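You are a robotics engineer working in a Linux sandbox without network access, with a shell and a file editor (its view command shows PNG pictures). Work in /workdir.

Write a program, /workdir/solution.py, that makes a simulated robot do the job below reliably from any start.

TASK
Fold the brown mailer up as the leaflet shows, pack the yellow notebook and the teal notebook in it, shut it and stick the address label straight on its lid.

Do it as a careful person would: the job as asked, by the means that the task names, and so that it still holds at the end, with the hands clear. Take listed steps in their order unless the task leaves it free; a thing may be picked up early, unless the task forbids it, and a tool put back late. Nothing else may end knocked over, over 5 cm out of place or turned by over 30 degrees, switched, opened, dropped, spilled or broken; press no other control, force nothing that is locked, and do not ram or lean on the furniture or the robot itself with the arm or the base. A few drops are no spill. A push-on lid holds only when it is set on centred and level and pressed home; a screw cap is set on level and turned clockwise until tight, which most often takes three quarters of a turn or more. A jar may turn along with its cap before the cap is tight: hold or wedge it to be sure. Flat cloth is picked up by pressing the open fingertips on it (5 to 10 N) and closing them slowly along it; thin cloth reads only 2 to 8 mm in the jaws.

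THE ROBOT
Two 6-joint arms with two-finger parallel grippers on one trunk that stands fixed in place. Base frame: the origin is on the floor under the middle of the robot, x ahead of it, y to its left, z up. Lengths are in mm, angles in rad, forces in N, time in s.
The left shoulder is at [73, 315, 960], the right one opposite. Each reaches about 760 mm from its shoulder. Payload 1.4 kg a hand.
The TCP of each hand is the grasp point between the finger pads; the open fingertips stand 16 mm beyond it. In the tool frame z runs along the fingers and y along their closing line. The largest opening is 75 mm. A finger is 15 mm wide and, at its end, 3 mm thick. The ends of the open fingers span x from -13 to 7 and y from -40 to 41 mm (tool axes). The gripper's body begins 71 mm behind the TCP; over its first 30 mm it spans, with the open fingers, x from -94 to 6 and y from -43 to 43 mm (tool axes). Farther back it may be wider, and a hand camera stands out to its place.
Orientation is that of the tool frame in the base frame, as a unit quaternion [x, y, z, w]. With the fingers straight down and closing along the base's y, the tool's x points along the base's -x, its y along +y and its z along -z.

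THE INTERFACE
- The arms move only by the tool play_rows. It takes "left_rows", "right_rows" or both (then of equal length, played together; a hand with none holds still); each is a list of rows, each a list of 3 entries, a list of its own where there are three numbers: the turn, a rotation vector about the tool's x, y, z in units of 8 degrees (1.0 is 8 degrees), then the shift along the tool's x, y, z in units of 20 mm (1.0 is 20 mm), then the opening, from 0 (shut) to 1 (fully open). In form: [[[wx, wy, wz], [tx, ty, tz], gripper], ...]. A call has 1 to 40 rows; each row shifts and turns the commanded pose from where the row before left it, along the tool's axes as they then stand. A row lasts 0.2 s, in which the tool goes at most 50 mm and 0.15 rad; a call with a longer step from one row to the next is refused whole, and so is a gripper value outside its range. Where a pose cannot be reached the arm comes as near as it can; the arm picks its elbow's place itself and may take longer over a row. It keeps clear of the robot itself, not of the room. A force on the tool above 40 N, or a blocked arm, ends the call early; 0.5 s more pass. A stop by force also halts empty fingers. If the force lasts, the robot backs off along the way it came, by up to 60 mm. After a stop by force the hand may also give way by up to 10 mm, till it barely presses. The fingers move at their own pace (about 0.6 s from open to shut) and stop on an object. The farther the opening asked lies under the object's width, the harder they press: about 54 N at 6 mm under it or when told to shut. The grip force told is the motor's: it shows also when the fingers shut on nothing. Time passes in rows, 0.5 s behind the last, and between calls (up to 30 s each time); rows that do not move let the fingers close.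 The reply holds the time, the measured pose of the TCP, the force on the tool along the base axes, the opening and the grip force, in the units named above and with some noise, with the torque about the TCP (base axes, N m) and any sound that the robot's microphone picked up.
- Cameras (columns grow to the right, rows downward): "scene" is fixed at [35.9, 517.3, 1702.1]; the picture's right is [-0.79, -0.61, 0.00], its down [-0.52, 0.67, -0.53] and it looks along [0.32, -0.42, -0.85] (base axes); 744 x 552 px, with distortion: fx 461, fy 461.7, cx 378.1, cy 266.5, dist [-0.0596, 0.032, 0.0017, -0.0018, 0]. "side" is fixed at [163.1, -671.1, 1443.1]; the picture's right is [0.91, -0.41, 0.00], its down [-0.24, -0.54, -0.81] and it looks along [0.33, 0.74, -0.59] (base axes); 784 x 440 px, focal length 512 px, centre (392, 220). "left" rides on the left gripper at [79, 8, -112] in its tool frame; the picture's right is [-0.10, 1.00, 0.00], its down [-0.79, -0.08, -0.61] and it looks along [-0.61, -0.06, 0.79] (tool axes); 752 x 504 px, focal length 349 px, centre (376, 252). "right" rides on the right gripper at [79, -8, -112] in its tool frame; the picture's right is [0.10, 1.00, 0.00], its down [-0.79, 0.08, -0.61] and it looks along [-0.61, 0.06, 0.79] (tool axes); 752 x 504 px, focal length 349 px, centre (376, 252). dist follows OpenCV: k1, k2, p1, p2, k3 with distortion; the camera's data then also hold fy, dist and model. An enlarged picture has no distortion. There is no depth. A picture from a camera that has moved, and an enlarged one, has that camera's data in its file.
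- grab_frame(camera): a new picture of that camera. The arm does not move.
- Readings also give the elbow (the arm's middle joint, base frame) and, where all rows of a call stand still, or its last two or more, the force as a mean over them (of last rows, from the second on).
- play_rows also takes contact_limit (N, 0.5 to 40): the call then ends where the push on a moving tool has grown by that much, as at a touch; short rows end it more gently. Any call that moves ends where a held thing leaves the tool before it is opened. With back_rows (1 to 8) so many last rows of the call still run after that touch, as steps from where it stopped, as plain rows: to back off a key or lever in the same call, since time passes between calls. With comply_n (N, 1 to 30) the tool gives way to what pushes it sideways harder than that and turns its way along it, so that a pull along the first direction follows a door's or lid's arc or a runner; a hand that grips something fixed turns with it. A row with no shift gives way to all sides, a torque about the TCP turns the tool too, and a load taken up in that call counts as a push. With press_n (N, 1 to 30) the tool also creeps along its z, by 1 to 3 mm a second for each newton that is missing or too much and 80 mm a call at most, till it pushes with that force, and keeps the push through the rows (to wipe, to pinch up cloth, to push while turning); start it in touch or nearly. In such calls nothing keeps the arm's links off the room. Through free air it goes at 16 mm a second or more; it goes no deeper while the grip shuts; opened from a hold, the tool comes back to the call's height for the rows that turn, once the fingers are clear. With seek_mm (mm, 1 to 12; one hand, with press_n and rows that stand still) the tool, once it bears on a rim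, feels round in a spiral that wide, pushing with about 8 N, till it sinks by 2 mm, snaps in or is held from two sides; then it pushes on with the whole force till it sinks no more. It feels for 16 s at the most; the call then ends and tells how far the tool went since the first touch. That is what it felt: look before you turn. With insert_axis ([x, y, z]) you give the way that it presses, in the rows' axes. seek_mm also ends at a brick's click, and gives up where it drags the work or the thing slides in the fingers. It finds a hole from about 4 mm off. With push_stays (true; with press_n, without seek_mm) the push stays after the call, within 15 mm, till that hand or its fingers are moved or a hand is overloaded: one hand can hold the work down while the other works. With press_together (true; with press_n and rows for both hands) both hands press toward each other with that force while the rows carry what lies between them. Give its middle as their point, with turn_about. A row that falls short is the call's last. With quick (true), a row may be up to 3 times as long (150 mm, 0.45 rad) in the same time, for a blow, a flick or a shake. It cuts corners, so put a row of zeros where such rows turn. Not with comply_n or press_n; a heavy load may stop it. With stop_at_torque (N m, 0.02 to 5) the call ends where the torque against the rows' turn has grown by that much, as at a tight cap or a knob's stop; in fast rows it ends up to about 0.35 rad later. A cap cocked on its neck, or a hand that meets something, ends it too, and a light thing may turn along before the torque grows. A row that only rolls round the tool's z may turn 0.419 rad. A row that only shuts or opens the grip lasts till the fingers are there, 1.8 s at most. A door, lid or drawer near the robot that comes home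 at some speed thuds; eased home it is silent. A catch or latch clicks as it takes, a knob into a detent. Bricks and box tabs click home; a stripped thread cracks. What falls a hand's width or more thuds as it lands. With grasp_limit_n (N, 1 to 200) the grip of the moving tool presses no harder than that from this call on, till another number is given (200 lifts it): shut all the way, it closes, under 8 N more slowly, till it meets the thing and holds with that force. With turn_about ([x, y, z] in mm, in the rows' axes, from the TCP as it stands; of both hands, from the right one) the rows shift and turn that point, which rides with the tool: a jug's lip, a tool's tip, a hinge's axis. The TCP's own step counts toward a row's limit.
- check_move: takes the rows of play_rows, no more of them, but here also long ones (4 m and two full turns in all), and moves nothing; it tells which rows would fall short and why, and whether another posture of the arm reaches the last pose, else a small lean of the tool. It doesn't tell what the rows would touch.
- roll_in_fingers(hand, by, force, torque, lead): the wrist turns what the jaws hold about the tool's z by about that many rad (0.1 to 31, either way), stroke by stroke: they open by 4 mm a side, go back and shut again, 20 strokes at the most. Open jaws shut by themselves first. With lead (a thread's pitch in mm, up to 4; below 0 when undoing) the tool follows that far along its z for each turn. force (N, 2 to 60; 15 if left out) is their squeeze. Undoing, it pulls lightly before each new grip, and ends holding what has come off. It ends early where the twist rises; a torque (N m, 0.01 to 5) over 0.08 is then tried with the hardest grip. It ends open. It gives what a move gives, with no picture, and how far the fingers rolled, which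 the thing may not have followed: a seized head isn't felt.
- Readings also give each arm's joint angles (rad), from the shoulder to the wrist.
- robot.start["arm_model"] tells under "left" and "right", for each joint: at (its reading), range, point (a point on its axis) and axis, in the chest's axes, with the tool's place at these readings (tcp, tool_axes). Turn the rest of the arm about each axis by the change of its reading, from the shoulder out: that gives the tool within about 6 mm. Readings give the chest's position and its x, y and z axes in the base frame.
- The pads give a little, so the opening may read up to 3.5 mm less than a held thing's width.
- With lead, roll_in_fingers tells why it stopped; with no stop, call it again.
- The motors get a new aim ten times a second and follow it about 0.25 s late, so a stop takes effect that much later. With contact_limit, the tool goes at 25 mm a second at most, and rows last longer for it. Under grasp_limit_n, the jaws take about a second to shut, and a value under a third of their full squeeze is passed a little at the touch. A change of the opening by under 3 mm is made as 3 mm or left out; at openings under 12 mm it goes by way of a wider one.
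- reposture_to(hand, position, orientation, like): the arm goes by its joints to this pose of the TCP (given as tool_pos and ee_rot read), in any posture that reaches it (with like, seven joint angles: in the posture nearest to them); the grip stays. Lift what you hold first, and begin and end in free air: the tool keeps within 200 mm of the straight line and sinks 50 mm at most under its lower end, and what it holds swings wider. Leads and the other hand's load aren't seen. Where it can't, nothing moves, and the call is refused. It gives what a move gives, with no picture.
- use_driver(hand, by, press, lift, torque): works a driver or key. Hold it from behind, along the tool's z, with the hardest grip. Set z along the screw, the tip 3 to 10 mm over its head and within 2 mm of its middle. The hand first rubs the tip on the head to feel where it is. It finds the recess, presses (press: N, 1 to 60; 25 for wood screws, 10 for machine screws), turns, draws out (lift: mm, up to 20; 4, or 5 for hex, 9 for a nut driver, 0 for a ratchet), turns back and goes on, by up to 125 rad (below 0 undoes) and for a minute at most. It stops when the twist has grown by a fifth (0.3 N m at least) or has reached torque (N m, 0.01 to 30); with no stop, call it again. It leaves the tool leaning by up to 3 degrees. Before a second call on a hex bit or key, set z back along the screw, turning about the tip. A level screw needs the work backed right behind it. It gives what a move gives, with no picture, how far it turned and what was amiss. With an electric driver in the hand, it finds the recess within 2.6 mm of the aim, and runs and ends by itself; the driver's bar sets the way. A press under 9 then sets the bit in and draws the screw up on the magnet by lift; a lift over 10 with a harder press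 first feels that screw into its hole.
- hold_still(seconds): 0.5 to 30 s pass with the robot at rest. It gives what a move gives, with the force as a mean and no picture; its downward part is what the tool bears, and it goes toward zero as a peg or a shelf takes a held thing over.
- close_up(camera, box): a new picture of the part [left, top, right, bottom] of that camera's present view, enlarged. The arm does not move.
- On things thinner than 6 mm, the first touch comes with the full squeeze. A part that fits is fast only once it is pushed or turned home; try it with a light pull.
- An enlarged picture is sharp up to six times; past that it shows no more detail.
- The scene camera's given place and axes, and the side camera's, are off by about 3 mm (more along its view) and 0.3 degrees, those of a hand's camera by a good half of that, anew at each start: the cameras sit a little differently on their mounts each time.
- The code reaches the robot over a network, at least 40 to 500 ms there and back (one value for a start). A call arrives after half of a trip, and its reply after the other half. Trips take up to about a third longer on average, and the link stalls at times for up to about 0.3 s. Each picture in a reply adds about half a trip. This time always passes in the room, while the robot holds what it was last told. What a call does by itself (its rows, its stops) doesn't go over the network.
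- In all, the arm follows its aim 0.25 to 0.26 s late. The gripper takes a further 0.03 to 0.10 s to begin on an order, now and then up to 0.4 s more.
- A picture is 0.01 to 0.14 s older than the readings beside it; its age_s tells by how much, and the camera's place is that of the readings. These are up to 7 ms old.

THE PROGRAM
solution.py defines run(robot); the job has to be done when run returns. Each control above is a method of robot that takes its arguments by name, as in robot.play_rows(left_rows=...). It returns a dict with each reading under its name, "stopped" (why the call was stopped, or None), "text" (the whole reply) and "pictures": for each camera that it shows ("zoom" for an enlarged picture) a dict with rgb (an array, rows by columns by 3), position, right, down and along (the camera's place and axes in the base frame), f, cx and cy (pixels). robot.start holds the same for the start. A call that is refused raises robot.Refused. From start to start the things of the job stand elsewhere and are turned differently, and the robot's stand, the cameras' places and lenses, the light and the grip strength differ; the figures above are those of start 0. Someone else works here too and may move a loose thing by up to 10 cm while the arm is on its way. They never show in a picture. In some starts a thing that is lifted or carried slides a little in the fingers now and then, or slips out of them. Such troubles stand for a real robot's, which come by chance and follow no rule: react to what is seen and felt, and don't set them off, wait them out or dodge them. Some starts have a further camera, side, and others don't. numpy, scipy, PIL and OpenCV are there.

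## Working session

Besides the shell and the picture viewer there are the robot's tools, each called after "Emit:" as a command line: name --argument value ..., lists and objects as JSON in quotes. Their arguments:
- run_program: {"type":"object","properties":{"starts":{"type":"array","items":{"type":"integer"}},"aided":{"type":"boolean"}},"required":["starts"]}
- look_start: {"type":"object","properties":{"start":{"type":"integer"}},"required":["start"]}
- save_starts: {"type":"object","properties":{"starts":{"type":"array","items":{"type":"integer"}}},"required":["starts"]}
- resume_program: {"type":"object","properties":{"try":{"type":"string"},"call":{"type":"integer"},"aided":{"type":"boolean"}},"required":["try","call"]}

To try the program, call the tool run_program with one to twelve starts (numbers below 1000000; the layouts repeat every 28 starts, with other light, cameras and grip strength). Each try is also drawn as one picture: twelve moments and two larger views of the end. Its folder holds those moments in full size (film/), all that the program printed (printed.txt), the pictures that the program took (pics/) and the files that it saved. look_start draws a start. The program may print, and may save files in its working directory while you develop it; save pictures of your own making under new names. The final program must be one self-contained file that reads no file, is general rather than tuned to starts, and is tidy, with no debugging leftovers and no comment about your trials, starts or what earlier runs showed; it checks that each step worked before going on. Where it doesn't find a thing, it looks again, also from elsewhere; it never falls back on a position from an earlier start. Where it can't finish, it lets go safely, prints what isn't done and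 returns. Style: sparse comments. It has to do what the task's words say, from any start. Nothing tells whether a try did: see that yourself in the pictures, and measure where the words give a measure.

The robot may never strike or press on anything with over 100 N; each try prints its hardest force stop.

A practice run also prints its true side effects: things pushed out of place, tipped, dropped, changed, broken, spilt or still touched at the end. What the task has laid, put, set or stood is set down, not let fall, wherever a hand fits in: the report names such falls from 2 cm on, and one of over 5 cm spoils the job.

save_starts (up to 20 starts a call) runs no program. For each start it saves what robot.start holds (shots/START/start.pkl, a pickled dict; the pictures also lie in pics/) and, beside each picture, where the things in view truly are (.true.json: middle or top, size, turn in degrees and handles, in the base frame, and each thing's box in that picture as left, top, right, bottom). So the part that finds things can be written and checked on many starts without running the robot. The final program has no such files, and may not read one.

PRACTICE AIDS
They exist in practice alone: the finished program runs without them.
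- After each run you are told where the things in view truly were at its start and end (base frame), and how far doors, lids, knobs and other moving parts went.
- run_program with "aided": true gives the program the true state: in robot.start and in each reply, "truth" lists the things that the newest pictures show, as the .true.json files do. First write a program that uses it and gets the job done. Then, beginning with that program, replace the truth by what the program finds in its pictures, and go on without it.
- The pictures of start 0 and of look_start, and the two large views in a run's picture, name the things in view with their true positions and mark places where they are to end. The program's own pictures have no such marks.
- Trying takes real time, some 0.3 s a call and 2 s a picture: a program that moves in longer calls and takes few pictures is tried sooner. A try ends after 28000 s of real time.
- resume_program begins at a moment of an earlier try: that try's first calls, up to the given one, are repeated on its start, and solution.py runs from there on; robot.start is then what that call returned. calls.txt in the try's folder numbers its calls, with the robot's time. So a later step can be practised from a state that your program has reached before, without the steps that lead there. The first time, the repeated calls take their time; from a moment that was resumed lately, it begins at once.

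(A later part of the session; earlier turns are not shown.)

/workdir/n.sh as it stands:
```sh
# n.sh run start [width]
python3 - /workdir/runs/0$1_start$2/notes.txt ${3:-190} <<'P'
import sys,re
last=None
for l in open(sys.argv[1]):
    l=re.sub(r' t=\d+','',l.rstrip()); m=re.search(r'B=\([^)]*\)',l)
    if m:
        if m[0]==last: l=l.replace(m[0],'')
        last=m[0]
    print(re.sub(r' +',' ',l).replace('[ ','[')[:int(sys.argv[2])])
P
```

```bash
cd /workdir && bash n.sh 74 46 185 | awk '/== lift a side flap 0/{n++} n>=1' | grep -vE '^(resync|fit|tilt (0 -3|6|17|20|26|0 3|0 5|8|16))' | head -75
```

```text
== lift a side flap 0 #190 real=482 cpu=54
settle [413.9 178.8 166.3] 36158 -> [370 150 280] 46 179
glance 101/103
gripped #194 B=(415.1,177.7,165.9 z762 t1) front=96 back=81 |l e=[4.5 -0.2 -3.1] F=[-0.5 0.3 2.6] w=3
look q=0.93 n=607 lesi err: y-1.2 #200 B=(369.8,155.0,-80.4) front=81
settle [369.4 153.8 -80.5] 37 -> None 24 180
pinched 8.6 #205 B=(369.6,150.4,-80.2) innerR=32 topR=12 |r e=[1.3 -4.4 -2.2] F=[-1.5 0.3 -21. ] w=59
look q=0.91 n=663 lesi unsure err: x+1.8 y-2.8 #209 B=(369.6,150.5,-80.0) innerR=10 topR=0
look q=0.91 n=752 lesiri unsure err: x+1.0 y-1.2 #210 
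== fold a side wall 0 #211 real=548 cpu=68
settle [370.6 149.3 -80.1] 33 -> None 13 2
glance 104/107 x-1.0
ear #217 B=(369.5,150.4,-80.1) bearR=146 back=80 |r e=[0.5 4.5 1.8] F=[-0.2 -0.1 0.3] w=0
ear #221 bearR=85 fearR=144 front=78 |r e=[0.8 -4.7 -0.3] F=[-0.4 -0.6 0.4] w=0
look q=0.91 n=485 risi err: y+1.5 #225 B=(369.7,150.5,-80.0) fearR=84
straight #227 B=(372.4,151.1,-78.9) front=92 |r e=[0.1 9.1 1.7] F=[-0.3 2. 0.2] w=0
straight #230 front=82 back=92 lid=9 |r e=[2.7 -0.6 -1.3] F=[0.4 -1.5 0.5] w=0
look q=0.89 n=513 risi err: y+1.4 #234 back=88 lid=2
straight #236 B=(373.6,151.4,-78.1) front=92 |r e=[-1.3 7.1 1.3] F=[-0.4 2.1 -0.2] w=0
look q=0.85 n=499 risc err: y+2.7 wingR-1.9 wingL-2.1 #240 B=(373.4,151.4,-78.2) front=82
straight #242 B=(377.0,152.4,-76.2) front=92 back=87 |r e=[0. 11.3 2.7] F=[-0.4 1.9 0.1] w=0
look q=0.87 n=621 risc err: y+1.9 fearR-1.9 #246 B=(377.0,152.3,-76.2) front=82
under #248 B=(377.0,152.4,-76.2) innerR=9 |r e=[2.1 0.6 0.2] F=[-4.7 0.3 -2.4] w=0 |l e=[-1.9 -3.8 -2.6] F=[2.9 -0.2 -20.4] w=0
sweep 24 lag 1 rho 101/99 R 1.8 #249 B=(377.2,152.4,-76.1) innerR=24 topR=9 outerR=7
sweep 43 lag 2 rho 95/97 R 2.0 #250 B=(377.2,152.6,-76.1) innerR=30 topR=14 outerR=20
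sweep 61 lag -5 rho 92/91 R 2.4 #251 B=(377.3,152.7,-76.1) topR=16 outerR=45
sweep 85 lag -8 rho 78/73 R 1.6 #252 bearR=88 innerR=26 topR=13 outerR=77 fearR=87
sweep 90 lag -1 rho 74/68 R 0.4 #253 innerR=22 topR=11 outerR=80
broken #254 bearR=90 innerR=35 topR=47 outerR=90 fearR=92 |r e=[-8.8 1.3 -2.2] F=[1. -1.5 -3.7] w=52
rolled #255 innerR=34 topR=68 fearR=95 |r e=[2.9 1.3 0.2] F=[-1.2 -0.3 -3. ] w=52
wiped #256 innerR=49 topR=98 fearR=93 front=86 |r e=[-0. 4. 9.2] F=[-0.8 1.1 -4.3] w=28
tilt 0 0 25 #258 innerR=77 topR=85 fearR=90 front=85 |r e=[-4.9 3.9 9.1] F=[-0.4 1.3 -4.1] w=19
tilt 12 5 25 #261 bearR=90 innerR=110 topR=70 fearR=90 |r e=[-2.1 3.4 7.9] F=[0.4 0.8 -5.5] w=12
tilt 12 12 25 #262 |r e=[-3.1 2.5 6.5] F=[0.4 1.4 -13.6] w=12
 [264] heard: click .. heard: click, click
ridge #269 innerR=98 front=88 |r e=[1.3 -5.6 -3.8] F=[0. 0.4 -15.2] w=0
look q=0.88 n=604 lesi err: x+1.8 y-2.6 #275 B=(377.5,152.7,-76.0) back=88
== lift a side flap 0 #276 real=766 cpu=85
settle [379.3 150.2 -75.5] 509 -> [400 45 270] 12 6
glance 52/70 y+2.4
gripped #280 B=(382.5,154.2,-74.4 z764 t2) front=92 |l e=[-1.9 0.9 0.8] F=[0.1 -0.7 -1.8] w=4
look q=0.89 n=588 lesi err: y-1.1 #286 B=(404.4,49.3,-88.2)
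settle [404.5 48.2 -88.3] 11 -> None -2 7
pinched 7.0 #290 B=(403.8,52.1,-88.5) lid=-2 topL=6 innerL=46 |l e=[-2.1 -3. -4.1] F=[3. -0.4 -19.3] w=56
look q=0.93 n=517 risi unsure err: y+1.8 tuck-2.1 #295 B=(404.0,51.2,-88.3) topL=1 innerL=19
look q=0.90 n=747 risile unsure err: x+1.3 tuck-2.4 #296 
== fold a side wall 0 #297 real=827 cpu=95
settle [405.4 51.4 -88.3] 11 -> None -9 1
glance 223/239
ear #304 B=(404.1,51.3,-88.3) back=89 bearL=148 |l e=[-0.7 3.1 1.3] F=[1.4 1.1 -1.7] w=0
ear #308 fearL=151 bearL=87 |l e=[-2.6 -5.7 -2.1] F=[0.6 -0.5 0.1] w=0
look q=0.89 n=408 lesi err: x+2.0 lid+2.0 #312 B=(404.0,51.4,-88.3) fearL=88
under #314 B=(404.1,51.0,-88.4) |l e=[-1.3 -5.4 -0.1] F=[4.6 0.6 -3.1] w=0 |r e=[3.6 -5.6 -5.2] F=[-2.8 0.6 -19.2] w=0
sweep 28 lag 1 rho 90/93 R 1.8 #315 outerL=7 topL=8 innerL=36
sweep 48 lag 3 rho 86/89 R 2.0 #316 B=(404.3,51.0,-88.4) outerL=18 topL=12 innerL=43
sweep 64 lag -2 rho 83/84 R 2.5 #317 B=(404.2,51.2,-88.4) outerL=41 topL=13 innerL=49
sweep 86 lag -5 rho 73/71 R 2.2 #318 outerL=77 bearL=88 topL=8 innerL=36
sweep 90 lag -3 rho 69/68 R 1.4 #319 fearL=89 outerL=81 topL=7 innerL=34
broken #320 outerL=90 bearL=90 topL=18 innerL=66 |l e=[4.7 -1.6 -1.4] F=[-0.3 -0.6 -4.7] w=52
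rolled #321 topL=22 innerL=84 |l e=[-0.2 -1.6 -1.1] F=[0.8 -0.1 -2.4] w=52
wiped #322 outerL=90 topL=17 innerL=133 |l e=[0. -3.4 -1.2] F=[-0.3 0.2 -1.1] w=27
tilt 0 0 25 #324 fearL=90 outerL=91 topL=29 |l e=[4.5 -3.1 -2.7] F=[-1.1 -0.9 2.3] w=19
tilt 12 5 25 #327 topL=58 innerL=121 |l e=[1.5 -4.7 -5.3] F=[-1.6 -2.2 3.8] w=12
tilt 12 12 25 #328 |l e=[1.4 -6.4 -6.6] F=[-1.2 -1.9 -4.7] w=12
tilt 24 14 200 #337 B=(404.2,50.5,-88.3) topL=66 innerL=113 |l e=[4.8 -6.5 -7.1] F=[-0.6 -3. -0.2] w=18
Trying again to fold a side wall: the tabs have not clicked.
look q=0.89 n=471 risi unsure err: y+3.4 lid+2.4 tuck-2.7 #349 B=(404.3,50.4,-88.4) fearL=88 outerL=52 bearL=87 topL=36 innerL=76
look q=0.86 n=735 risile unsure err: y+2.5 lid+2.3 tuck-2.7 topL-10.7 innerL+13.1 #351 B=(404.1,50.3,-88.4)
== fold a side wall 1 #351 real=1013 cpu=120
settle [404.9 52.8 -88.2] 11 -> None -9 1
upright #357 B=(404.2,50.3,-88.3) fearL=90 outerL=90 bearL=90 |l e=[2.7 -1.9 7.4] F=[10. 5.8 -9. ] w=75
covered #358 B=(404.7,49.7,-88.8) |l e=[4.5 1. 5.4] F=[2.3 1. -2.2] w=38
wiped #359 B=(404.7,50.0,-88.8) outerL=88 topL=50 innerL=109 |l e=[-2.5 -6.3 -3.7] F=[-0.7 0.4 0. ] w=29
tilt 0 0 25 #361 B=(404.7,50.1,-88.6) outerL=91 topL=57 innerL=122 |l e=[1.3 -5.9 -3.8] F=[-0.7 -0.1 1.7] w=8
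tilt 12 5 25 #364 B=(405.0,49.9,-89.0) topL=66 innerL=114 |l e=[4. -7. -5.1] F=[-2.5 -1.8 4.2] w=12
```

```bash
cd /workdir && bash n.sh 74 54 200 | awk '/== lift a side flap 0/{n++} n>=2' | grep -vE '^(resync)' | head -60; echo; bash n.sh 74 38 200 | awk '/== lift a side flap 0/{n++} n>=2' | grep -vE '^(resync)' | head -24
```

```text
== lift a side flap 0 #259 real=848 cpu=100
settle [361.6 64.1 -56.3] 6452 -> [370 -90 240] 75 401
fit left [7.9 1.6 -1.2 2. ] 20.0
fit right [9.7 0.4 4.9 4.5] 20.0
glance 110/118
gripped #264 B=(361.2,64.2,-56.2) front=91 |r e=[-0. -0.9 -1.4] F=[-0.2 -0.2 0.3] w=2
look q=0.87 n=532 risc err: #270 B=(371.0,-89.1,-119.1)
settle [371.8 -89. -119.2] 58 -> None 45 430
fit left [26.9 14.8 29.7] 20.0
 [275] stopped in r .. 9 (left hand): the arm was blocked (forearm on something outside); the commanded pose is now the measured one
Trying again to lift a side flap: stopped in row 9 (left hand): the arm was blocked (forearm on something outside); the commanded pose is now the measured one.
look q=0.91 n=440 risc unsure err: y-1.0 #283 B=(366.1,-96.7,-122.0)
look q=0.92 n=556 riscle unsure err: y-1.6 #284 
== lift a side flap 1 #284 real=939 cpu=121
settle [366.9 -98.3 -122.3] 87 -> [370 -90 240] 66 401
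fit left [18.4 -10.5 5.3 2.7] 20.0
fit right [-30.7 -1.3 19.5 11.4] 20.0
gripped #287 B=(372.3,-101.0,-122.6 z766 t4) |r e=[-0.6 1.8 3. ] F=[0.1 -1.3 -3.3] w=4
look q=0.86 n=495 risc err: lid+2.3 #293 B=(373.0,-99.0,-122.3)
settle [373.6 -99.3 -122.5] 146 -> [370 -90 240] 66 402
fit left [22.6 -17.8 8.1 2. ] 20.0
fit right [-0.8 -8.6 1. 15.6] 20.0
gripped #296 B=(381.1,-104.0,-124.0 z765 t3) |r e=[-1.2 1.9 4.8] F=[0.2 -1.5 -4.2] w=6
look q=0.86 n=399 risc err: #302 B=(380.4,-103.2,-124.2) back=89
settle [379.7 -102.7 -124.3] 1604 -> [370 -90 240] 66 404
fit left [30.4 -19.7 10. 2. ] 19.7
fit right [11.9 1.6 14.6 11.5] 20.0
gripped #305 B=(385.3,-105.8,-125.2 z766 t4) |r e=[0.8 3.3 3. ] F=[-0.4 -1.7 -4. ] w=4
look q=0.86 n=575 risc err: #311 B=(379.7,-99.9,-122.9)
settle [379.8 -99.6 -123.3] 1463 -> [370 -90 240] 66 405
fit left [27. -20.8 31.9 2. ] 20.0
fit right [17.4 -2.1 4.8 7.6] 20.0
gripped #314 B=(384.9,-103.6,-123.7 z764 t3) |r e=[1.1 3.4 1.1] F=[-0.2 -1. -2.4] w=3
look q=0.88 n=447 risc err: #320 B=(377.8,-97.6,-121.1)
settle [378.2 -97.4 -121.2] 162 -> [370 -90 240] 66 407
fit left [25. -19.1 9.4 2. ] 20.0
fit right [16.3 -1.1 15.5 13.3] 20.0
gripped #323 B=(383.1,-101.0,-121.3 z767 t5) |r e=[1.6 1.4 5.7] F=[-0.3 -1.2 -1.5] w=5
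look q=0.91 n=462 risc err: #329 B=(381.1,-98.5,-122.1)
settle [380.6 -98. -122.1] 762 -> [370 -90 240] 66 408
fit left [19.2 -22.2 1.9 2.6] 20.0
fit right [23. 0.3 33.7 10.3] 20.0
gripped #332 B=(384.7,-100.2,-122.6 z767 t5) outerL=1 |r e=[-1. 2.4 5.2] F=[-0.3 -1.5 -3.8] w=3
look q=0.85 n=542 risc err: #338 B=(380.1,-96.1,-121.3)
settle [379.8 -95.7 -121.7] 178 -> [370 -90 240] 66 409
fit left [-52.8 -5.1 -31.4 2. ] 20.0
fit right [-21.6 -12.6 5.7 10.4] 20.0
gripped #341 B=(384.7,-99.9,-120.9 z766 t4) |r e=[3. 4.3 4.5] F=[0.5 -1.4 -3.6] w=3
look q=0.84 n=486 risc err: tuck+4.3 wingL+3.0 #347 B=(379.1,-98.8,-119.9)
settle [379.7 -98.5 -120. ] 116 -> [370 -90 240] 66 410
fit left [21.2 -22.4 15.7 2. ] 20.0
fit right [-9.7 -4.2 3.8 5.6] 20.0
gripped #350 B=(381.5,-100.2,-119.4 z764 t2) |r e=[1.8 1.2 0.8] F=[-0.3 -0.9 -1.9] w=3
look q=0.89 n=579 risc err: y+1.5 #356 B=(374.0,-94.6,-120.2)
settle [374.6 -93.1 -120.4] 97 -> None 63 413
fit left [28.1 14.4 31.8] 17.2
 [362] stopped in r .. 9 (left hand): the arm was blocked (forearm on something outside); the commanded pose is now the measured one
Trying again to lift a side flap: stopped in row 9 (left hand): the arm was blocked (forearm on something outside); the commanded pose is now the measured one.
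look q=0.86 n=484 risc unsure err: #370 B=(369.5,-100.7,-123.0) outerL=-0
look q=0.88 n=600 riscle unsure err: #371 

== lift a side flap 0 #324 real=909 cpu=91
settle [405. 163.7 -78.9] 276 -> [400 60 270] 14 6
fit left [0. 0. 0. 12.] 20.0
glance 56/70
gripped #328 B=(412.6,167.3,-78.7 z765 t3) front=92 |l e=[-2.6 5.1 2.3] F=[0.3 -1. -2.1] w=3
look q=0.89 n=571 lesc err: x-1.1 #334 B=(408.8,64.6,-88.5)
settle [407.7 64.4 -88.8] 13 -> None 0 7
fit left [29. 11.4 39.6] 20.0
 [338] stopped in r .. 8 (left hand): the arm was blocked (forearm on something outside); the commanded pose is now the measured one
Trying again to lift a side flap: stopped in row 8 (left hand): the arm was blocked (forearm on something outside); the commanded pose is now the measured one.
look q=0.90 n=595 lesc unsure err: x-1.2 #347 B=(410.0,61.7,-89.5) lid=-1
look q=0.91 n=867 lescri unsure err: y+1.1 #349 B=(409.5,61.4,-89.4)
== lift a side flap 1 #349 real=974 cpu=102
settle [408.8 62.5 -89.8] 13 -> None -7 1
fit left [26.4 13. 35.6] 20.0
pinched 1.2 #354 B=(408.7,66.2,-89.9) innerL=32 topL=14 lid=-3 |l e=[-2.6 -3.5 -7.7] F=[4.2 -1.1 -15.2] w=57
look q=0.91 n=508 lesc unsure err: x+2.5 y-1.6 topL+5.4 innerL-4.3 #358 B=(409.2,65.9,-90.2) innerL=11 topL=0 lid=-2
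look q=0.92 n=729 lescri unsure err: #360 B=(409.4,65.8,-90.1)
== fold a side wall 0 #361 real=1006 cpu=104
settle [410.2 65.6 -90.3] 14 -> None -6 1
fit left [140.8 31.7 205.9 0.2] 20.0
fit left [130. 22. 208. 0.3] 20.0
fit right [-33.6 -12.9 37.6 31.3 260. ] 18.6
glance 255/265
```

```bash
cd /workdir && bash n.sh 74 31 200 | awk '/== fold a wing of the lid 0/{n++} n>=1' | grep -vE '^(resync)' | head -90
```

```text
== fold a wing of the lid 0 #359 real=1057 cpu=97
settle [408.6 -68.1 -89.4] 12 -> None -8 1
fit right [-44.5 -9.1 75.3 29.5 310.3] 20.0
glance 80/99 x+1.0
gripped #365 |l e=[-0.7 -2. -4.6] F=[-1.7 -0.9 2. ] w=2
twisted #366 B=(406.8,-69.9,-89.2) wingL=110 lid=-1 |l e=[3.1 -2.9 -4.5] F=[-0.8 0.2 0.9] w=2
look q=0.83 n=424 lesc err: x+1.3 #372 wingL=61
arc #374 wingL=114 |l e=[9.1 -4.1 4. ] F=[1.7 0.1 -0.1] w=33
arc #375 B=(406.9,-70.2,-89.4) wingL=140 |l e=[-0.7 0.1 3.8] F=[4.3 0.9 -1.6] w=18
wiped #376 B=(406.8,-69.9,-89.2) wingL=154 lid=-2 |l e=[-0.9 0.5 0.3] F=[0.8 -0.1 -0.1] w=21
nipped #378 |l e=[-1. 0.4 0.2] F=[0.3 -0.2 -0.2] w=21
look q=0.82 n=465 lesc err: #386 B=(407.0,-70.1,-89.2) wingL=87
== fold a wing of the lid 0 #387 real=1156 cpu=101
settle [407.7 -69.4 -89.4] 12 -> None -8 1
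fit left [-50.2 -9.6 86.5 37.4 307.5] 17.0
glance 81/114 y-1.1
gripped #393 B=(407.1,-70.0,-89.1) |r e=[-0. -0.8 -2.6] F=[0.8 -0.6 1. ] w=2
twisted #394 B=(406.3,-70.3,-89.7) wingR=111 |r e=[0.5 -0.1 -2.6] F=[0.3 -1.2 1.1] w=2
look q=0.85 n=451 risc err: x+1.8 y+1.0 #400 wingR=61
arc #402 wingR=116 |r e=[-8.9 -4.2 4.3] F=[-2.5 0.5 -0.8] w=33
arc #403 wingR=142 lid=-0 |r e=[-0.8 -1.7 2.7] F=[-3.5 0.7 -1.5] w=18
wiped #404 wingR=152 |r e=[2.9 -0.9 0.3] F=[-2.3 1. -1.4] w=21
nipped #406 wingR=153 lid=-1 |r e=[2.3 -0.8 0.4] F=[-1.3 0.5 -0.8] w=21
look q=0.84 n=409 risi err: x+3.0 y+1.6 front-1.9 #414 B=(406.3,-70.4,-89.8) wingR=86
== fold a wing of the lid 1 #414 real=1265 cpu=107
settle [409.2 -68.8 -89.9] 12 -> None -8 1
fit left [-38.1 -11.6 65. 40.2 250.1] 20.0
arc #419 B=(406.4,-70.2,-90.0) wingR=124 |r e=[-13.3 -5.3 7. ] F=[-1.3 0.6 -0.2] w=32
arc #420 wingR=150 lid=0 |r e=[-4.4 -2.4 6. ] F=[-2.6 0.7 -1.4] w=17
wiped #421 wingR=154 |r e=[0.3 -1.7 2.1] F=[-1.6 0.8 -1.4] w=20
nipped #423 |r e=[0.9 -2. 1.8] F=[-1.7 1.3 -1.4] w=20
look q=0.82 n=484 risc err: x+2.0 y+1.4 #431 B=(406.3,-70.4,-89.8) wingR=87 lid=-1
== bend the tuck flap 0 #432 real=1324 cpu=111
settle [408.3 -69. -90. ] 19 -> None -1 1
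fit left [-37.2 -14.6 65.8 40.6 288.4] 12.7
glance 180/191
gripped #439 B=(406.4,-70.2,-90.0) |r e=[2.7 -0.5 -2.7] F=[-0. 0.1 0.2] w=2
twisted #440 B=(406.3,-71.2,-90.8) wingL=85 lid=-3 tuck=85 |r e=[4.7 -0.9 -0.9] F=[-1.7 3.3 0. ] w=2
look q=0.77 n=515 lesc err: tuck-2.5 wingR-4.7 #449 B=(405.9,-72.2,-91.1) back=90 wingL=84 lid=1 tuck=46
== shut the lid 0 #450 real=1377 cpu=115
settle [406.2 -73. -91.1] 12 -> None -8 1
glance 123/127
arc #454 B=(405.9,-72.5,-91.3) lid=11 tuck=110 |r e=[3.4 -17.9 -13.2] F=[0.3 1.5 -5.3] w=36
 [455] stopped in r .. stopped in row 6 (right hand): the held thing left the tool; the commanded pose is now the measured one
arc #456 B=(405.9,-71.9,-91.1) lid=6 tuck=145 |r e=[2.3 -9.3 -3.7] F=[-1. 1.5 -5.4] w=20
wiped 1.8 29.8 #457 lid=8 tuck=144 |r e=[3.8 -3.7 -6.9] F=[-0.3 0. -4.2] w=23
lid 24 4.1 #458 B=(404.2,-72.2,-91.3) back=92 lid=16 tuck=142 |r e=[3.8 8.3 -3.2] F=[0.1 -1.4 -4.4] w=25
lid 37 3.2 #459 lid=32 |r e=[3.1 5.1 -1.8] F=[0.2 -1.7 -2.8] w=25
lid 50 4.6 #460 wingL=86 lid=47 tuck=140 |r e=[2. 2.4 -2.1] F=[0.3 -1.4 -1.9] w=25
lid 63 4.2 #461 B=(403.9,-72.5,-91.3) wingL=87 lid=62 |r e=[2.5 1. -2.9] F=[0.2 -1.9 -1.6] w=25
lid 76 4.4 #462 wingR=88 lid=76 tuck=139 |r e=[1.2 1.2 -3.2] F=[0.5 -2.9 -0.9] w=25
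free 77 #463 B=(402.7,-72.4,-91.2) lid=77 tuck=126 |r e=[2.1 0.7 -3.3] F=[0.2 -2.8 -0.7] w=30
free 78 #464 B=(402.2,-72.5,-91.3) lid=78 tuck=110 |r e=[2.7 -1. -5. ] F=[0.2 -2.2 -0.1] w=35
free 80 #465 lid=81 tuck=98 |r e=[3.2 -0.8 -5.5] F=[0. -1.5 -0.3] w=35
free 86 #466 lid=82 tuck=97 |r e=[1.9 1. 1.7] F=[-0.8 -0.3 -5.3] w=38
free 91 #467 |r e=[2.7 1.7 8.4] F=[-1.2 -0.3 -9.1] w=38
pressed #469 front=89 topR=83 wingL=88 lid=85 tuck=94 |r e=[3.1 1.1 3.2] F=[-0.8 -0.3 -13.5] w=38
look q=0.78 n=252 lesc err: #475 B=(402.4,-72.3,-91.3) lid=81 tuck=97
== stick the label on 0 #476 real=1454 cpu=118
settle [402.6 -72.5 -91.5] 11 -> None -9 1
found label #480 [406. -492. 761.5] -53.1 [0.78] err [4.4 2. 0. ] 0.9
found label #482 [405.2 -492.5 761.5] -58.9 [0.78, 0.7] err [3.5 1.5 0. ] -4.9
fit right [17.7 -30. 31.6] -43.0
fit right [42.3 15. 31.5] 3.9
Trying again to stick the label on: there is no room to take the label.
look q=0.71 n=434 lesc err: lid+9.8 #489 
== stick the label on 1 #489 real=1493 cpu=133
settle [402.5 -72.8 -91.6] 11 -> None -9 1
found label #492 [404.8 -490.4 761.5] -54.0 [0.78] err [3.2 3.6 0. ] 0.0
found label #494 [404.4 -493.2 761.5] -50.6 [0.76, 0.76] err [2.8 0.8 0. ] 3.4
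fit right [12. 6.2 46.2] -36.8
fit right [47.8 15. 31.6] 3.7
Trying again to stick the label on: there is no room to take the label.
 [497] right hand o .. d as far as the arm can: row 5 (row 5: joint 4 at its end (1 is at the shoulder); short by 8.0 mm and 0.0 rad)
look q=0.70 n=427 lesc err: lid+9.8 #502 
== stick the label on 2 #502 real=1525 cpu=145
settle [402.9 -72.9 -91.6] 11 -> None -9 1
found label #506 [405.2 -492.6 761.5] -52.0 [0.79] err [3.6 1.4 0. ] 2.0
found label #508 [405.2 -492.6 761.5] -53.1 [0.79, 0.79] err [3.6 1.4 0. ] 0.9
fit right [12. 9.4 43.8] -37.5
fit right [39.8 15. 31.5] 3.9
Trying again to stick the label on: there is no room to take the label.
look q=0.75 n=404 lesc err: lid+9.8 #515 
== stick the label on 3 #515 real=1557 cpu=158
settle [403.1 -71.6 -91.5] 11 -> None -9 1
found label #518 [404.8 -490.4 761.5] -53.1 [0.79] err [3.2 3.6 0. ] 0.9
found label #520 [404. -491. 761.5] -53.1 [0.79, 0.77] err [2.4 3. 0. ] 0.9
fit right [12. 9.3 42.6] -36.9
fit right [42.5 15. 31.5] 3.9
Trying again to stick the label on: there is no room to take the label.
```

```bash
cd /workdir && for s in 41 46 54 38 29 31; do echo "### $s"; bash n.sh 74 $s 150 | awk '/== lift a side flap 0/{n++} n>=1' | awk '/^fit/{f=$0} /^pinched/{print f; print} /^sweep 90|^broken|^rolled|^wiped #/{print} /click/{print}  /== pack/{exit}' | sed -E 's/B=\([^)]*\)//; s/(fear|bear)[LR]=[0-9-]+ ?//g; s/(front|back|lid)=[0-9-]+ ?//g; s/#[0-9]+ //; s/ w=52//; s/ rho.* R / R /' | head -14; done; cat pz.py | head -30
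```

```text
### 41
fit right [35. 10. 37.] 20.0
pinched 7.9  innerR=44 topR=8 |r e=[0.8 -4.4 -3.2] F=[-2.9 0.5 -19.4] w=58
sweep 90 lag -3 R 0.9 innerR=29
broken innerR=46 topR=40 outerR=90 |r e=[-6.5 -0.3 -2.1] F=[0. -0.8 -4.5] w=51
rolled innerR=42 topR=60 |r e=[-0.7 -0.6 -1.6] F=[-0.8 -0.3 -2.2] w=51
wiped innerR=55 topR=98 |r e=[1.2 2.4 2.8] F=[-0.4 0.2 -2.7] w=28
 [244] heard: click .. heard: click, click
fit left [27.6 11.2 36.5] 20.0
pinched 4.8  topL=11 innerL=39 |l e=[-2.1 -6.3 -5.5] F=[2.7 -0.2 -18.6] w=58
sweep 90 lag -3 R 0.8 outerL=78 topL=10 innerL=30
broken outerL=90 topL=32 innerL=47 |l e=[9.6 -0. -0. ] F=[-0.9 -0.9 -4.5]
rolled topL=56 innerL=44 |l e=[-0.6 -0.3 0.7] F=[0.9 -0.1 -3. ]
wiped outerL=89 topL=98 innerL=53 |l e=[0.4 1.4 4.1] F=[0. 0.6 -2.4] w=28
 [310] heard: click .. heard: click, click
### 46
fit right [33.9 13.8 30.8] 20.0
pinched 8.6  innerR=32 topR=12 |r e=[1.3 -4.4 -2.2] F=[-1.5 0.3 -21. ] w=59
sweep 90 lag -1 R 0.4 innerR=22 topR=11 outerR=80
broken innerR=35 topR=47 outerR=90 |r e=[-8.8 1.3 -2.2] F=[1. -1.5 -3.7]
rolled innerR=34 topR=68 |r e=[2.9 1.3 0.2] F=[-1.2 -0.3 -3. ]
wiped innerR=49 topR=98 |r e=[-0. 4. 9.2] F=[-0.8 1.1 -4.3] w=28
 [264] heard: click .. heard: click, click
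fit left [28.2 11.5 38.3] 20.0
pinched 7.0  topL=6 innerL=46 |l e=[-2.1 -3. -4.1] F=[3. -0.4 -19.3] w=56
sweep 90 lag -3 R 1.4 outerL=81 topL=7 innerL=34
broken outerL=90 topL=18 innerL=66 |l e=[4.7 -1.6 -1.4] F=[-0.3 -0.6 -4.7]
rolled topL=22 innerL=84 |l e=[-0.2 -1.6 -1.1] F=[0.8 -0.1 -2.4]
wiped outerL=90 topL=17 innerL=133 |l e=[0. -3.4 -1.2] F=[-0.3 0.2 -1.1] w=27
Trying again to fold a side wall: the tabs have not clicked.
### 54
fit right [35. 10. 37.] 18.2
pinched 6.3 topR=8 innerR=42 |r e=[1.4 -1.5 -3.4] F=[-3. -0.3 -19.8] w=56
sweep 90 lag -4 R 1.0 outerR=85 innerR=30 
broken outerR=91 topR=44 innerR=46 |r e=[-3.1 -0.9 -2.3] F=[-0.7 0.1 -6.8]
rolled topR=61 innerR=43 |r e=[-2.8 -1.4 -2.5] F=[-0.1 -0.3 -2.3]
wiped topR=98 innerR=56 |r e=[1.7 0.5 1.6] F=[-0.4 0.8 -2.5] w=28
 [246] heard: click .. heard: click, click
### 38
fit right [36.7 11.4 30.6] 20.0
pinched 7.9  topR=12 innerR=31 |r e=[1. -5.8 -6.2] F=[-1.6 0.1 -20.2] w=58
sweep 90 lag -3 R 0.6 topR=14 outerR=79 innerR=24
broken topR=48 outerR=89 innerR=35 |r e=[-12. 0.8 -4.2] F=[1.3 -1.6 -3.5]
rolled topR=68 outerR=90 innerR=31 |r e=[1.4 0.7 -1.3] F=[-1.1 -0.6 -2.7]
wiped topR=98 innerR=47 |r e=[-1.9 3.3 9.1] F=[-0.9 1.2 -4.4] w=28
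 [312] heard: click .. heard: click, click
fit left [26.4 13. 35.6] 20.0
pinched 1.2  innerL=32 topL=14 |l e=[-2.6 -3.5 -7.7] F=[4.2 -1.1 -15.2] w=57
sweep 90 lag -4 R 1.3 innerL=26 topL=13 outerL=79
broken innerL=36 topL=40 outerL=90 |l e=[9.6 -2.2 -1. ] F=[-0.9 -0.7 -4.8]
rolled innerL=34 topL=68 |l e=[-0.5 -2.6 -2.9] F=[0.9 -0.2 -2.1]
wiped innerL=53 topL=99 outerL=90 |l e=[0.7 0.2 2.3] F=[0. 1.5 -3.4] w=28
 [391] heard: click .. heard: click, click
### 29
fit right [35. 10. 37.] 20.0
pinched 6.1  topR=10 innerR=41 |r e=[4.2 -6.3 -4.6] F=[-3.4 0.1 -18.6] w=56
sweep 90 lag -2 R 1.0  outerR=79 topR=8 innerR=29 
broken outerR=90 topR=30 innerR=46 |r e=[-10.2 -1.6 0.4] F=[1.4 -1.1 -3.8]
rolled topR=55 innerR=45 |r e=[1.5 -0.7 0.3] F=[-0.8 -0.2 -2.3]
wiped topR=98 innerR=53 |r e=[-1.7 -0.3 4.3] F=[0.4 0.8 -2.8] w=28
 [240] heard: click .. heard: click, click
fit left [36.1 8. 34.7] 18.8
pinched 6.9  innerL=36 topL=11 |l e=[-2.6 -3.5 -3.6] F=[2.4 0. -18.9] w=58
sweep 90 lag -2 R 0.8 innerL=26 topL=9 outerL=80
broken innerL=40 topL=41 outerL=90 |l e=[8.7 1.9 0.4] F=[-0.4 -0.7 -4.8]
rolled innerL=37 topL=64 |l e=[-0.5 2.1 1.1] F=[1.1 0.3 -3.2]
wiped innerL=52 topL=99 outerL=90 |l e=[1.2 3. 6.8] F=[0.6 1.3 -4.2] w=28
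 [308] heard: click .. heard: click, click
### 31
fit right [35. 10. 37.] 20.0
pinched 7.2  innerR=42 topR=9 |r e=[3. -5.1 -5.7] F=[-3.2 -0.1 -17.9] w=57
sweep 90 lag -3 R 0.9 innerR=30 topR=7 outerR=81
broken innerR=48 topR=34 outerR=90 |r e=[-7.5 -0.6 -1.4] F=[0.6 -0.8 -4.4] w=51
rolled innerR=45 topR=57 |r e=[1. -0. -0.6] F=[-1.2 0.2 -3.2] w=51
wiped innerR=55 topR=98 |r e=[0.8 1.3 2.4] F=[-0. 0.4 -2.2] w=28
 [230] heard: click .. heard: click, click
fit left [27.3 13.3 32.4] 20.0
pinched 8.6  topL=10 innerL=34 |l e=[-4. -5.9 -4.8] F=[2.4 0.1 -18.9] w=58
sweep 90 lag -3 R 0.5 outerL=78 topL=11 innerL=26 
broken outerL=90 topL=37 innerL=40 |l e=[11.4 1.8 0.1] F=[-0.9 -1. -4.1]
rolled topL=62 innerL=38 |l e=[-1.9 1.1 0. ] F=[0.9 -0.5 -2.3]
wiped  outerL=88 topL=98 innerL=52 |l e=[2.2 1.7 5.9] F=[0. 0.6 -3.1] w=28
 [299] heard: click .. heard: click, click
import sys,pickle,glob,re
runs=sys.argv[1:]; sys.argv=sys.argv[:1]
from off import *
for d in sorted(sum([glob.glob(f'runs/0{r}_start*') for r in runs],[])):
    L=pickle.load(open(d+'/log.pkl','rb')); N=open(d+'/notes.txt').read()
    ck=sorted(glob.glob(d+'/ck_*.pkl'),key=lambda f:int(f[:-4].split('_')[-1]))[-1]
    job=thaw(open(ck,'rb').read(),None)[0]
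    st=re.search(r"STATE='(.*)'",open(d+'/solution.py').read())[1]
    n0=thaw(base64.b64decode(st),None)[1] if st else 0
    ns={int(m[2])-n0:m[1] for m in re.finditer(r'pinched ([\d.]+) #(\d+)',N)}
    T={}
    for i,(name,k,r) in enumerate(L):
        for t in r.get('truth',[]): T[t['name']]=t
        if 'left_joint angles' in r:
            for a in job.rig.arms.values(): a.update(r)
        for n in ns:
            if n-2<=i<=n:
                h='left' if 'left_rows' in k else 'right'; a=job.rig[h]
                B,A=true_state(T,{t['name'] for t in r.get('truth',[])}); B=job.G@B; P=inv(B)@a.true()
                if i==n-2: print(d[5:],n+n0,h[0],end=': '); A0=A
                tips=sorted([apply(P,TIP+s*a.width/2*Y) for s in (1,-1)],key=lambda p:np.hypot(*p[:2]))
                ax=int(abs(tips[1][1])>abs(tips[1][0]))
                print(f"[{abs(tips[0][ax]):.1f},{tips[0][2]:.1f} {abs(tips[1][ax]):.1f},{tips[1][2]:.1f} w{a.width:.1f} g{r[h+'_grasp_force']:.0f} Fz{r[h+'_wrist_force'][2]:.0f} M{B[0,3]:.1f},{B[1,3]:.1f}]",end=' ')
                if i==n: print(' '.join(f'{k}={v:.0f}' for k,v in A.items() if abs(v-A0[k])>2))
```

```bash
cd /workdir && cat solid.py model.py dev.py; cat lg.py; python lg.py 074_start54 273 276; python lg.py 074_start38 337 339
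```

```text
class Solid:
    """A convex body: its faces, and points along its edges. Card can slip between points that are over 3 mm apart."""

    def __init__(self, corners, step=9.0):
        corners = np.asarray(corners, float)
        hull = ConvexHull(corners)
        self.corners = corners[hull.vertices]
        self.faces = np.unique(np.round(hull.equations, 4), axis=0)
        points = [self.corners]
        for i, (tri, near) in enumerate(zip(hull.simplices, hull.neighbors)):
            for k, j in enumerate(near):
                if j > i and hull.equations[i, :3] @ hull.equations[j, :3] < 0.999:
                    a, b = corners[np.delete(tri, k)]
                    points.append(np.linspace(a, b, int(np.linalg.norm(b - a) / step) + 2)[1:-1])
        self.points = np.vstack(points)
        self.centre = (corners.min(0) + corners.max(0)) / 2
        self.radius = np.linalg.norm(corners - self.centre, axis=1).max()

    def distance(self, P):
        return (P @ self.faces[:, :3].T + self.faces[:, 3]).max(-1)


def block(xs, ys, zs, step=14.0):
    return Solid([(x, y, z) for x in xs for y in ys for z in zs], step)


def drum(a, b, r):
    a, b = np.array(a, float), np.array(b, float)
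    u = unit(np.cross(b - a, [0.3, 0.5, 0.8]))
    v = np.cross(unit(b - a), u)
    return Solid([p + r * (u * np.cos(t) + v * np.sin(t)) for p in (a, b) for t in np.arange(10) * np.pi / 5], 12)


def _finger(s):
    cuts = [(16, -6, 3.0), (-12, -31, 6.5), (-45, -64, 20.5), (-56, -93, 23.5), (-70, -93, 23.5)]
    return [Solid([(x, s * y, z) for z, x0, t in pair for x in (x0, 6.5) for y in (0, t)], 3) for pair in zip(cuts, cuts[1:])]


FINGERS = {s: _finger(s) for s in (1, -1)}
PALM = [block((-94, 6.5), (-43, 43), (-92, -64), 3), drum((-44, 0, -92), (-44, 0, -200), 31), block((-94, -70), (-15, 15), (-111, -92), 3)]
CAMERA = {s: [block((70, 101), (8 * s - 13, 8 * s + 13), (-139, -106), 3), block((-16, 72), (8 * s - 6, 8 * s + 6), (-131, -119), 3)] for s in (1, -1)}
WRIST = [drum((280, 0, 250), (358, 0, 250), 36), drum((265, -38, 324), (265, 38, 324), 36), block((265, 345), (-32, 32), (260, 345), 25)]
FOREARM = block((10, 250), (-32, 32), (285, 358), 25)
UPPER_ARM = [block((-15, 55), (-35, 35), (0, 264), 40), drum((20, -64, 264), (20, 64, 264), 58), drum((20, -55, 0), (20, 55, 0), 60)]


def hand_solids(arm, T, opening, q=None, whole=False):
    """The hand at true pose T, with its wrist and forearm, as (solid, pose) pairs."""
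    parts = [(f, T @ pose(None, [0, s * 37.5 * opening, 0])) for s in (1, -1) for f in FINGERS[s]]
    parts += [(p, T) for p in PALM + CAMERA[arm.s]]
    links = arm.links(arm.ik(T)[0] if q is None else q)
    at = pose(None, arm.base)
    parts += [(w, links[3] @ at) for w in WRIST] + [(FOREARM, links[2] @ at)]
    return parts + [(u, links[1] @ at) for u in UPPER_ARM if whole]


def gap(first, second, far=40.0):
    """About the least distance between two sets of (solid, pose); far if it is more than that."""
    if not first or not second:
        return far
    ca, cb = (np.array([T[:3, :3] @ s.centre + T[:3, 3] for s, T in parts]) for parts in (first, second))
    apart = np.linalg.norm(ca[:, None] - cb, axis=2) - np.add.outer([s.radius for s, _ in first], [s.radius for s, _ in second])
    for k in np.argsort(apart, axis=None):
        i, j = divmod(k, len(second))
        if apart[i, j] >= far:
            break
        (a, A), (b, B) = first[i], second[j]
        D = inv(B) @ A
        far = min(far, b.distance(apply(D, a.points)).min(), a.distance(apply(inv(D), b.points)).min())
    return far


def corners(parts):
    return np.vstack([apply(T, solid.corners) for solid, T in parts])


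def lowest(parts):
    return corners(parts)[:, 2].min()


CARD = {k: Solid([p + d * Z for p in v[3] for d in (-1.5, 1.5)], 6) for k, v in PANELS.items()}


def card_solids(B, angles, skip=()):
    return [(CARD[k], T) for k, T in panel_poses(B, angles).items() if k not in skip]


STAND = [(block((-100, 160), (-420, 420), (740, 893), 30), np.eye(4))]


def _mirror(pts):
    return [(-x, y) for x, y in pts[::-1]]


def _panels():
    """name: (parent, a point of the crease, its axis, outline), in the flat blank's frame; z = 0 is mid card."""
    arc = [(82.5 - 22 + 22 * np.cos(a), 253 + 22 * np.sin(a)) for a in np.linspace(0, np.pi / 2, 5)]
    notch = [(11 * np.cos(a), -110.5 + 11 * np.sin(a)) for a in np.linspace(np.pi, 0, 7)]
    P = {'floor': (None, None, None, [(-98.2, -62.5), (98.2, -62.5), (98.2, 62.5), (-98.2, 62.5)]),
         'front': ('floor', (0, -62.5), -X, [(-95, -110.5)] + notch + [(95, -110.5), (95, -62.5), (-95, -62.5)]),
         'back': ('floor', (0, 62.5), X, [(-95, 62.5), (95, 62.5), (95, 110.5), (-95, 110.5)]),
         'lid': ('back', (0, 110.5), X, [(-87.3, 110.5), (87.3, 110.5), (87.3, 232), (-87.3, 232)]),
         'tuck': ('lid', (0, 232), X, [(-82.5, 232), (82.5, 232)] + arc + _mirror(arc))}
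    ear = [(95, 65.7), (149.5, 65.7), (153.5, 69.7), (153.5, 93), (128.5, 106.5), (95, 109)]
    side = {'fear': ('front', 95, [(x, -y) for x, y in ear[::-1]]),
            'bear': ('back', 95, ear),
            'outer': ('floor', 98.2, [(98.2, -64), (146.2, -64), (146.2, 64), (98.2, 64)]),
            'top': ('outer', 146.2, [(146.2, -60), (153, -60), (153, 60), (146.2, 60)]),
            'inner': ('top', 153, [(153, -59.7), (199.2, -57), (199.2, 57), (153, 59.7)]),
            'wing': ('lid', 87.3, [(87.3, 113), (94, 114.5), (101, 119.5), (110, 131), (119, 146.5), (126.4, 165),
                                   (126.4, 212), (87.3, 225.5)])}
    for s, tag in ((1, 'R'), (-1, 'L')):
        for name, (parent, x, pts) in side.items():
            P[name + tag] = (parent + tag if parent in side else parent, (s * x, 0), -s * Y, pts if s > 0 else _mirror(pts))
    return {k: (a, b and np.array([*b, 0.]), c, np.array([(x, y, 0.) for x, y in d])) for k, (a, b, c, d) in P.items()}


PANELS = _panels()


def panel_poses(B, angles):
    out = {}
    for name, (parent, point, axis, _) in PANELS.items():
        out[name] = B if parent is None else out[parent] @ hinge(point, axis, np.radians(angles.get(name, 0)))
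    return out


import pickle, time, io, base64, zlib, traceback
_out=[]
def print(*a): _out.append(' '.join(str(x) for x in a))
class Log:
    def __init__(s,robot):
        s.r=robot; s.start=robot.start; s.Refused=robot.Refused; s.n=0; s.truth={}; s.fresh=set(); s.log=[('start',{},s.strip(robot.start))]
    def strip(s,r):
        s.fresh={t['name'] for t in r.get('truth',[])}
        for t in r.get('truth',[]): s.truth[t['name']]=t
        d={k:v for k,v in r.items() if k!='pictures'}
        d['pictures']={c:{k:v for k,v in p.items() if k!='rgb'} for c,p in r.get('pictures',{}).items()}
        return d
    def __getattr__(s,n):
        f=getattr(s.r,n)
        def g(**k):
            r=f(**k); s.n+=1
            for l in r.get('text','').split('\n'):
                if 'out of reach' in l or 'sound' in l or 'stopped' in l or 'heard' in l or 'click' in l: print(f'  [{s.n}]',l[:12],'..',l[-110:])
            s.log.append((n,k,s.strip(r))); return r
        return g
def freeze(obj):
    class P(pickle.Pickler):
        def persistent_id(s,o):
            if isinstance(o,Log): return 'robot'
            if isinstance(o,type) and globals().get(o.__name__) is o and o is not Rot: return 'c'+o.__name__
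            if isinstance(o,np.ndarray) and o.size>150000: return 'big'
    b=io.BytesIO(); P(b,4).dump(obj); return zlib.compress(b.getvalue())
def thaw(data,robot):
    class U(pickle.Unpickler):
        def persistent_load(s,p): return robot if p=='robot' else None if p=='big' else globals()[p[1:]]
    return U(io.BytesIO(zlib.decompress(data))).load()
SHORT={'front wall':'front','back wall':'back','lid':'lid','tuck flap':'tuck'}
for _s,_t in (('right','R'),('left','L')):
    SHORT.update({_s+' '+a:b+_t for a,b in (('front ear','fear'),('back ear','bear'),('outer wall','outer'),('wall top','top'),('inner wall','inner'),('lid wing','wing'))})
def true_state(truth,fresh=None):
    m=truth['brown mailer']; A={}; P=[[0,0,0]]; Q=[m['centre']]
    for k,t in truth.items():
        if k[13:] in SHORT: A[SHORT[k[13:]]]=t['now']
    for k,t in truth.items():
        n=SHORT.get(k[13:])
        if n and PANELS[n][0]=='floor' and (fresh is None or k in fresh): P.append(PANELS[n][1]); Q.append(t['pivot'])
    P,Q=np.array(P,float),np.array(Q,float); y0=np.radians(m['yaw'])
    x,_=solve(lambda x:(apply(flat_pose(*x),P)-Q)[:,:2].ravel(),[*m['centre'][:2],y0],[.1,.1,.001],(np.r_[m['centre'][:2],y0],[9,9,.015]),scale=1)
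    return flat_pose(*x),A
def felt(a):
    links=a.links(a.q); tip=apply(links[-1]@a.tool,TIP)
    J=np.array([np.cross(T[:3,:3]@ax,tip-apply(T,p))/1000 for T,ax,p in zip(links,a.axes,a.points)])
    tau=a.STIFF*(a.ik(a.cmd)[0]-a.q-a.DRAG*a.way); w=1/(a.STIFF*a.DRAG)
    return np.linalg.lstsq(J*w[:,None],tau*w,rcond=None)[0]
KEYS=['x','y','yaw']+NAMES[1:]
def diff(a,b,lim=1.9): return ' '.join(f'{k}{d:+.1f}' for k,d in zip(KEYS,a-b) if abs(d)>(lim if k not in KEYS[:3] else .9))
class Dev(Job):
    G=np.eye(4); HELP=True
    def state(s):
        r=s.rig.robot; B,A=true_state(r.truth,r.fresh); return s.G@B,A
    def note(s,tag,*hands):
        r=s.rig.robot; rep=s.rig.reply; t=f"{tag} #{r.n}"
        if 'brown mailer' in r.truth and s.B is not None:
            B,A=s.state(); m=r.truth['brown mailer']
            t+=f" B=({B[0,3]:.1f},{B[1,3]:.1f},{np.degrees(yaw_of(B)):.1f}"+(f" z{m['centre'][2]:.0f} t{m['tilt']}" if m['tilt'] or m['centre'][2]>762 else '')+") "
            old=s.__dict__.setdefault('said',{})
            t+=' '.join(f'{k}={v:.0f}' for k,v in A.items() if abs(v-old.get(k,0))>.9); old.update({k:v for k,v in A.items() if abs(v-old.get(k,0))>.9})
        for h in hands:
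            a=s.rig[h]; R=s.B[:3,:3]
            e=(apply(a.true(),TIP)-apply(a.goal,TIP))@R if a.goal is not None else None
            t+=f" |{h[0]} e={e} F={felt(a)@R} w={a.width:.0f}"
        print(t)
    def begin(s,what,attempt): print(f"== {what} {attempt} #{s.rig.robot.n} t={s.rig.reply['t']:.0f} real={time.time()-T0:.0f} cpu={time.process_time():.0f}")
    def looked(s,q,fit,views,sure):
        r=s.rig.robot; t=f"look q={q:.2f} n={fit.sought.sum():.0f} {''.join(v.camera[:2] for v in views)}{'' if sure else ' unsure'}"
        LOOKS.append(dict(n=r.n,shots=[v.shot for v in views],mean=fit.mean,sigma=fit.sigma,loose=dict(s.loose),locked=list(s.locked),state=fit.state.copy(),B=s.B,angles=dict(s.angles),q=q))
        if 'brown mailer' not in r.truth: return print(t,fit.state[:3],{k:round(fit.state[KEYS.index(k)]) for k in s.loose})
        B,A=s.state(); fresh={SHORT.get(k[13:]) for k in r.fresh}
        true=np.r_[B[:2,3],fit.state[2]+np.degrees(wrap(yaw_of(B)-np.radians(fit.state[2]))),[A[n] if n in fresh and fit.sigma[KEYS.index(n)]>.5 else fit.state[KEYS.index(n)] for n in NAMES[1:]]]
        LOOKS[-1]['true']=true; d=np.abs(fit.state-true); t+=' err: '+diff(fit.state,true)
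        if s.HELP and 'brown mailer' in r.fresh and q>.6 and (d[:3].max()>6 or d[3:].max()>12): fit.state[:]=true; t+=' OVERRIDE'
        s.note(t)
    def glanced(s,t): print(f'glance {t.found.sum():.0f}/{t.sought.sum():.0f}',diff(t.state,t.mean))
    def found(s,what,T,seen):
        r=s.rig.robot; t=f'found {what} #{r.n} {T[:3,3]} {np.degrees(yaw_of(T)):.1f} {np.round(np.array(seen,float),2).tolist()}'
        if 'label' in what and 'address label' in r.truth:
            l=r.truth['address label']; c=apply(s.G,l['centre']); p=T[:3,3]+(73.5*Z if what in('label','label near') else 0)
            t+=f" err {p-c} {np.degrees(wrap(yaw_of(T)-yaw_of(s.G)-np.radians(l['yaw']))):.1f}"
        if 'holder' in what:
            for c in s.waiting:
                if c+' notebook' in r.truth: t+=f" {c} {(apply(T,SLOTS[c])-apply(s.G,r.truth[c+' notebook']['centre']))@T[:3,:3]}"
        print(t)
    def told(s,name):
        t=s.rig.robot.truth.get(name+' notebook'); return f"{apply(inv(s.B)@s.G,t['centre'])} tilt{t['tilt']}" if t else ''
    def told_label(s):
        t=s.rig.robot.truth.get('address label')
        if not t or 'brown mailer' not in s.rig.robot.truth: return ''
        B=inv(s.G)@s.state()[0]; return f"L{apply(inv(B),t['centre'])} yaw{np.degrees(wrap(np.radians(t['yaw'])-yaw_of(B))):.0f} tilt{t['tilt']}"
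    def find_holder(s,views=()):
        r=s.rig.robot
        if len(views) and 'brown mailer' in r.truth: s.G=s.B@inv(true_state(r.truth)[0]); print('G',(s.B-true_state(r.truth)[0])[:2,3],np.degrees(yaw_of(s.G)).round(2))
        Job.find_holder(s,views)
_shoot=Eyes.shoot
def shoot(eyes,camera,*a,**k):
    v=_shoot(eyes,camera,*a,**k); r=eyes.robot; v.shot=len(SHOTS)
    SHOTS.append(dict(n=r.n,camera=camera,T=v.T,gain=v.gain,hidden=np.packbits(v.hidden>0),q={h:(eyes.rig[h].q,eyes.rig[h].width,eyes.rig[h].errors) for h in HANDS},truth=dict(r.truth),fresh=r.fresh))
    return v
Mover.wall=500; Arm.rests=3; Job.laid=False
SHOTS=[]; LOOKS=[]; Eyes.shoot=shoot; T0=time.time(); UNTIL=None
def keep(robot,job):
    pickle.dump(robot.log,open('log.pkl','wb')); open('shots.pkl','wb').write(zlib.compress(pickle.dumps((SHOTS,job and job.G,LOOKS)))); open('notes.txt','w').write('\n'.join(_out)+'\n')
def run(robot):
    robot=Log(robot); job=None
    try:
        if STATE:
            job,robot.n,robot.truth=thaw(base64.b64decode(STATE),robot); job.rig.take(robot.start); robot.strip(robot.start)
        else: job=Dev(robot)
        for k,step in enumerate(job.steps()):
            if step[1](): continue
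            if UNTIL and k>UNTIL: break
            job.step(*step)
            if not k: print('rim',job.rig.rim,'depth',job.depth,job.rig.depth)
            job.rig.take(robot.hold_still(seconds=.5))
            open(f'ck_{k}_{robot.n}.pkl','wb').write(freeze((job,robot.n,robot.truth)))
        job.rig.clear(); job.begin('END',0); job.note(job.told_label()+job.told('teal')+job.told('yellow'))
    except Stuck as e: print('STUCK',e)
    except Exception: print(traceback.format_exc()[-1200:])
    finally: keep(robot,job)
"""lg.py run_dir a b [hands]: per call tip position in the blank frame (frame frozen at call a)"""
import sys,glob,pickle,re,base64,numpy as np
sys.argv,args=sys.argv[:1],sys.argv[1:]
from off import *
d='runs/'+args[0]; L=pickle.load(open(d+'/log.pkl','rb'))
ck=sorted(glob.glob(d+'/ck_*.pkl'),key=lambda f:int(f[:-4].split('_')[-1]))[-1]
job=thaw(open(ck,'rb').read(),None)[0]
st=re.search(r"STATE='(.*)'",open(d+'/solution.py').read())[1]
n0=thaw(base64.b64decode(st),None)[1] if st else 0
tipy=float(args[3]) if len(args)>3 else 0
T={}; old={}; B0=None
for i,(name,k,r) in enumerate(L):
    for t in r.get('truth',[]): T[t['name']]=t
    if 'left_joint angles' in r:
        for a in job.rig.arms.values(): a.update(r)
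    if int(args[1])<=i+n0<=int(args[2]) and name in('play_rows','hold_still'):
        B,A=true_state(T,{t['name'] for t in r.get('truth',[])}); B=job.G@B; B0=B if B0 is None else B0; m=T['brown mailer']
        s=f"{i+n0} t={r['t']:.1f} "
        for h in HANDS:
            if h+'_rows' in k:
                a=job.rig[h]; P=inv(B0)@a.true(); s+=f"{h[0]}{len(k[h+'_rows'])} {apply(P,TIP+tipy*a.width/2*Y).round(1)} "+(f"z{P[:3,2].round(2)} x{P[:3,0].round(2)}" if not tipy else '')+f" F{(np.array(r[h+'_wrist_force'])@B0[:3,:3]).round()} w{a.width:.0f} "
        print(s,'| M',np.round(apply(inv(B0)@job.G,m['centre'])),f"yaw{m['yaw']:.0f} t{m['tilt']}",' '.join(f'{k}={v:.0f}' for k,v in A.items() if abs(v-old.get(k,v))>.9),r.get('stopped') or ''); old=A
273 t=836.8 l10 [-169.2  -32.8   -1.9] z[ 0.   0.2 -1. ] x[ 0.  -1.  -0.2] F[-3. -2. 26.] w75  | M [-1.  0.  0.] yaw-119 t0  
274 t=842.7 l1 [-168.9  -32.9   -1.9] z[ 0.   0.2 -1. ] x[ 0.  -1.  -0.2] F[-3. -1. 26.] w68  | M [-3. -0.  0.] yaw-119 t0  
275 t=845.2 l9 [-160.7  -23.2   11.2] z[-0.3  0.2 -0.9] x[-0.1 -1.  -0.2] F[-1. -2.  2.] w56  | M [ 8. -1.  0.] yaw-122 t0  stopped in row 9 (left hand): the arm was blocked (forearm on something outside); the commanded pose is now the measured one
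276 t=846.7 l3 [-165.7  -22.8   14.2] z[-0.3  0.2 -0.9] x[-0.1 -1.  -0.2] F[0. 2. 2.] w75  | M [ 9. -0.  0.] yaw-122 t0  
337 t=884.6 l1 [-166.1  -40.5   -5.2] z[ 0.   0.2 -1. ] x[ 0.  -1.  -0.2] F[-1.  1. 23.] w66  | M [ 0. -0.  1.] yaw-90 t0  
338 t=886.8 l12 [-158.3  -30.5    9. ] z[-0.3  0.2 -0.9] x[-0.  -1.  -0.2] F[0. 2. 1.] w58  | M [5. 2. 1.] yaw-90 t0 lid=-1 stopped in row 8 (left hand): the arm was blocked (forearm on something outside); the commanded pose is now the measured one
339 t=888.0 l3 [-162.5  -29.7   12.1] z[-0.3  0.2 -0.9] x[-0.1 -1.  -0.2] F[-1. -2.  5.] w75  | M [6. 2. 1.] yaw-90 t0  
```

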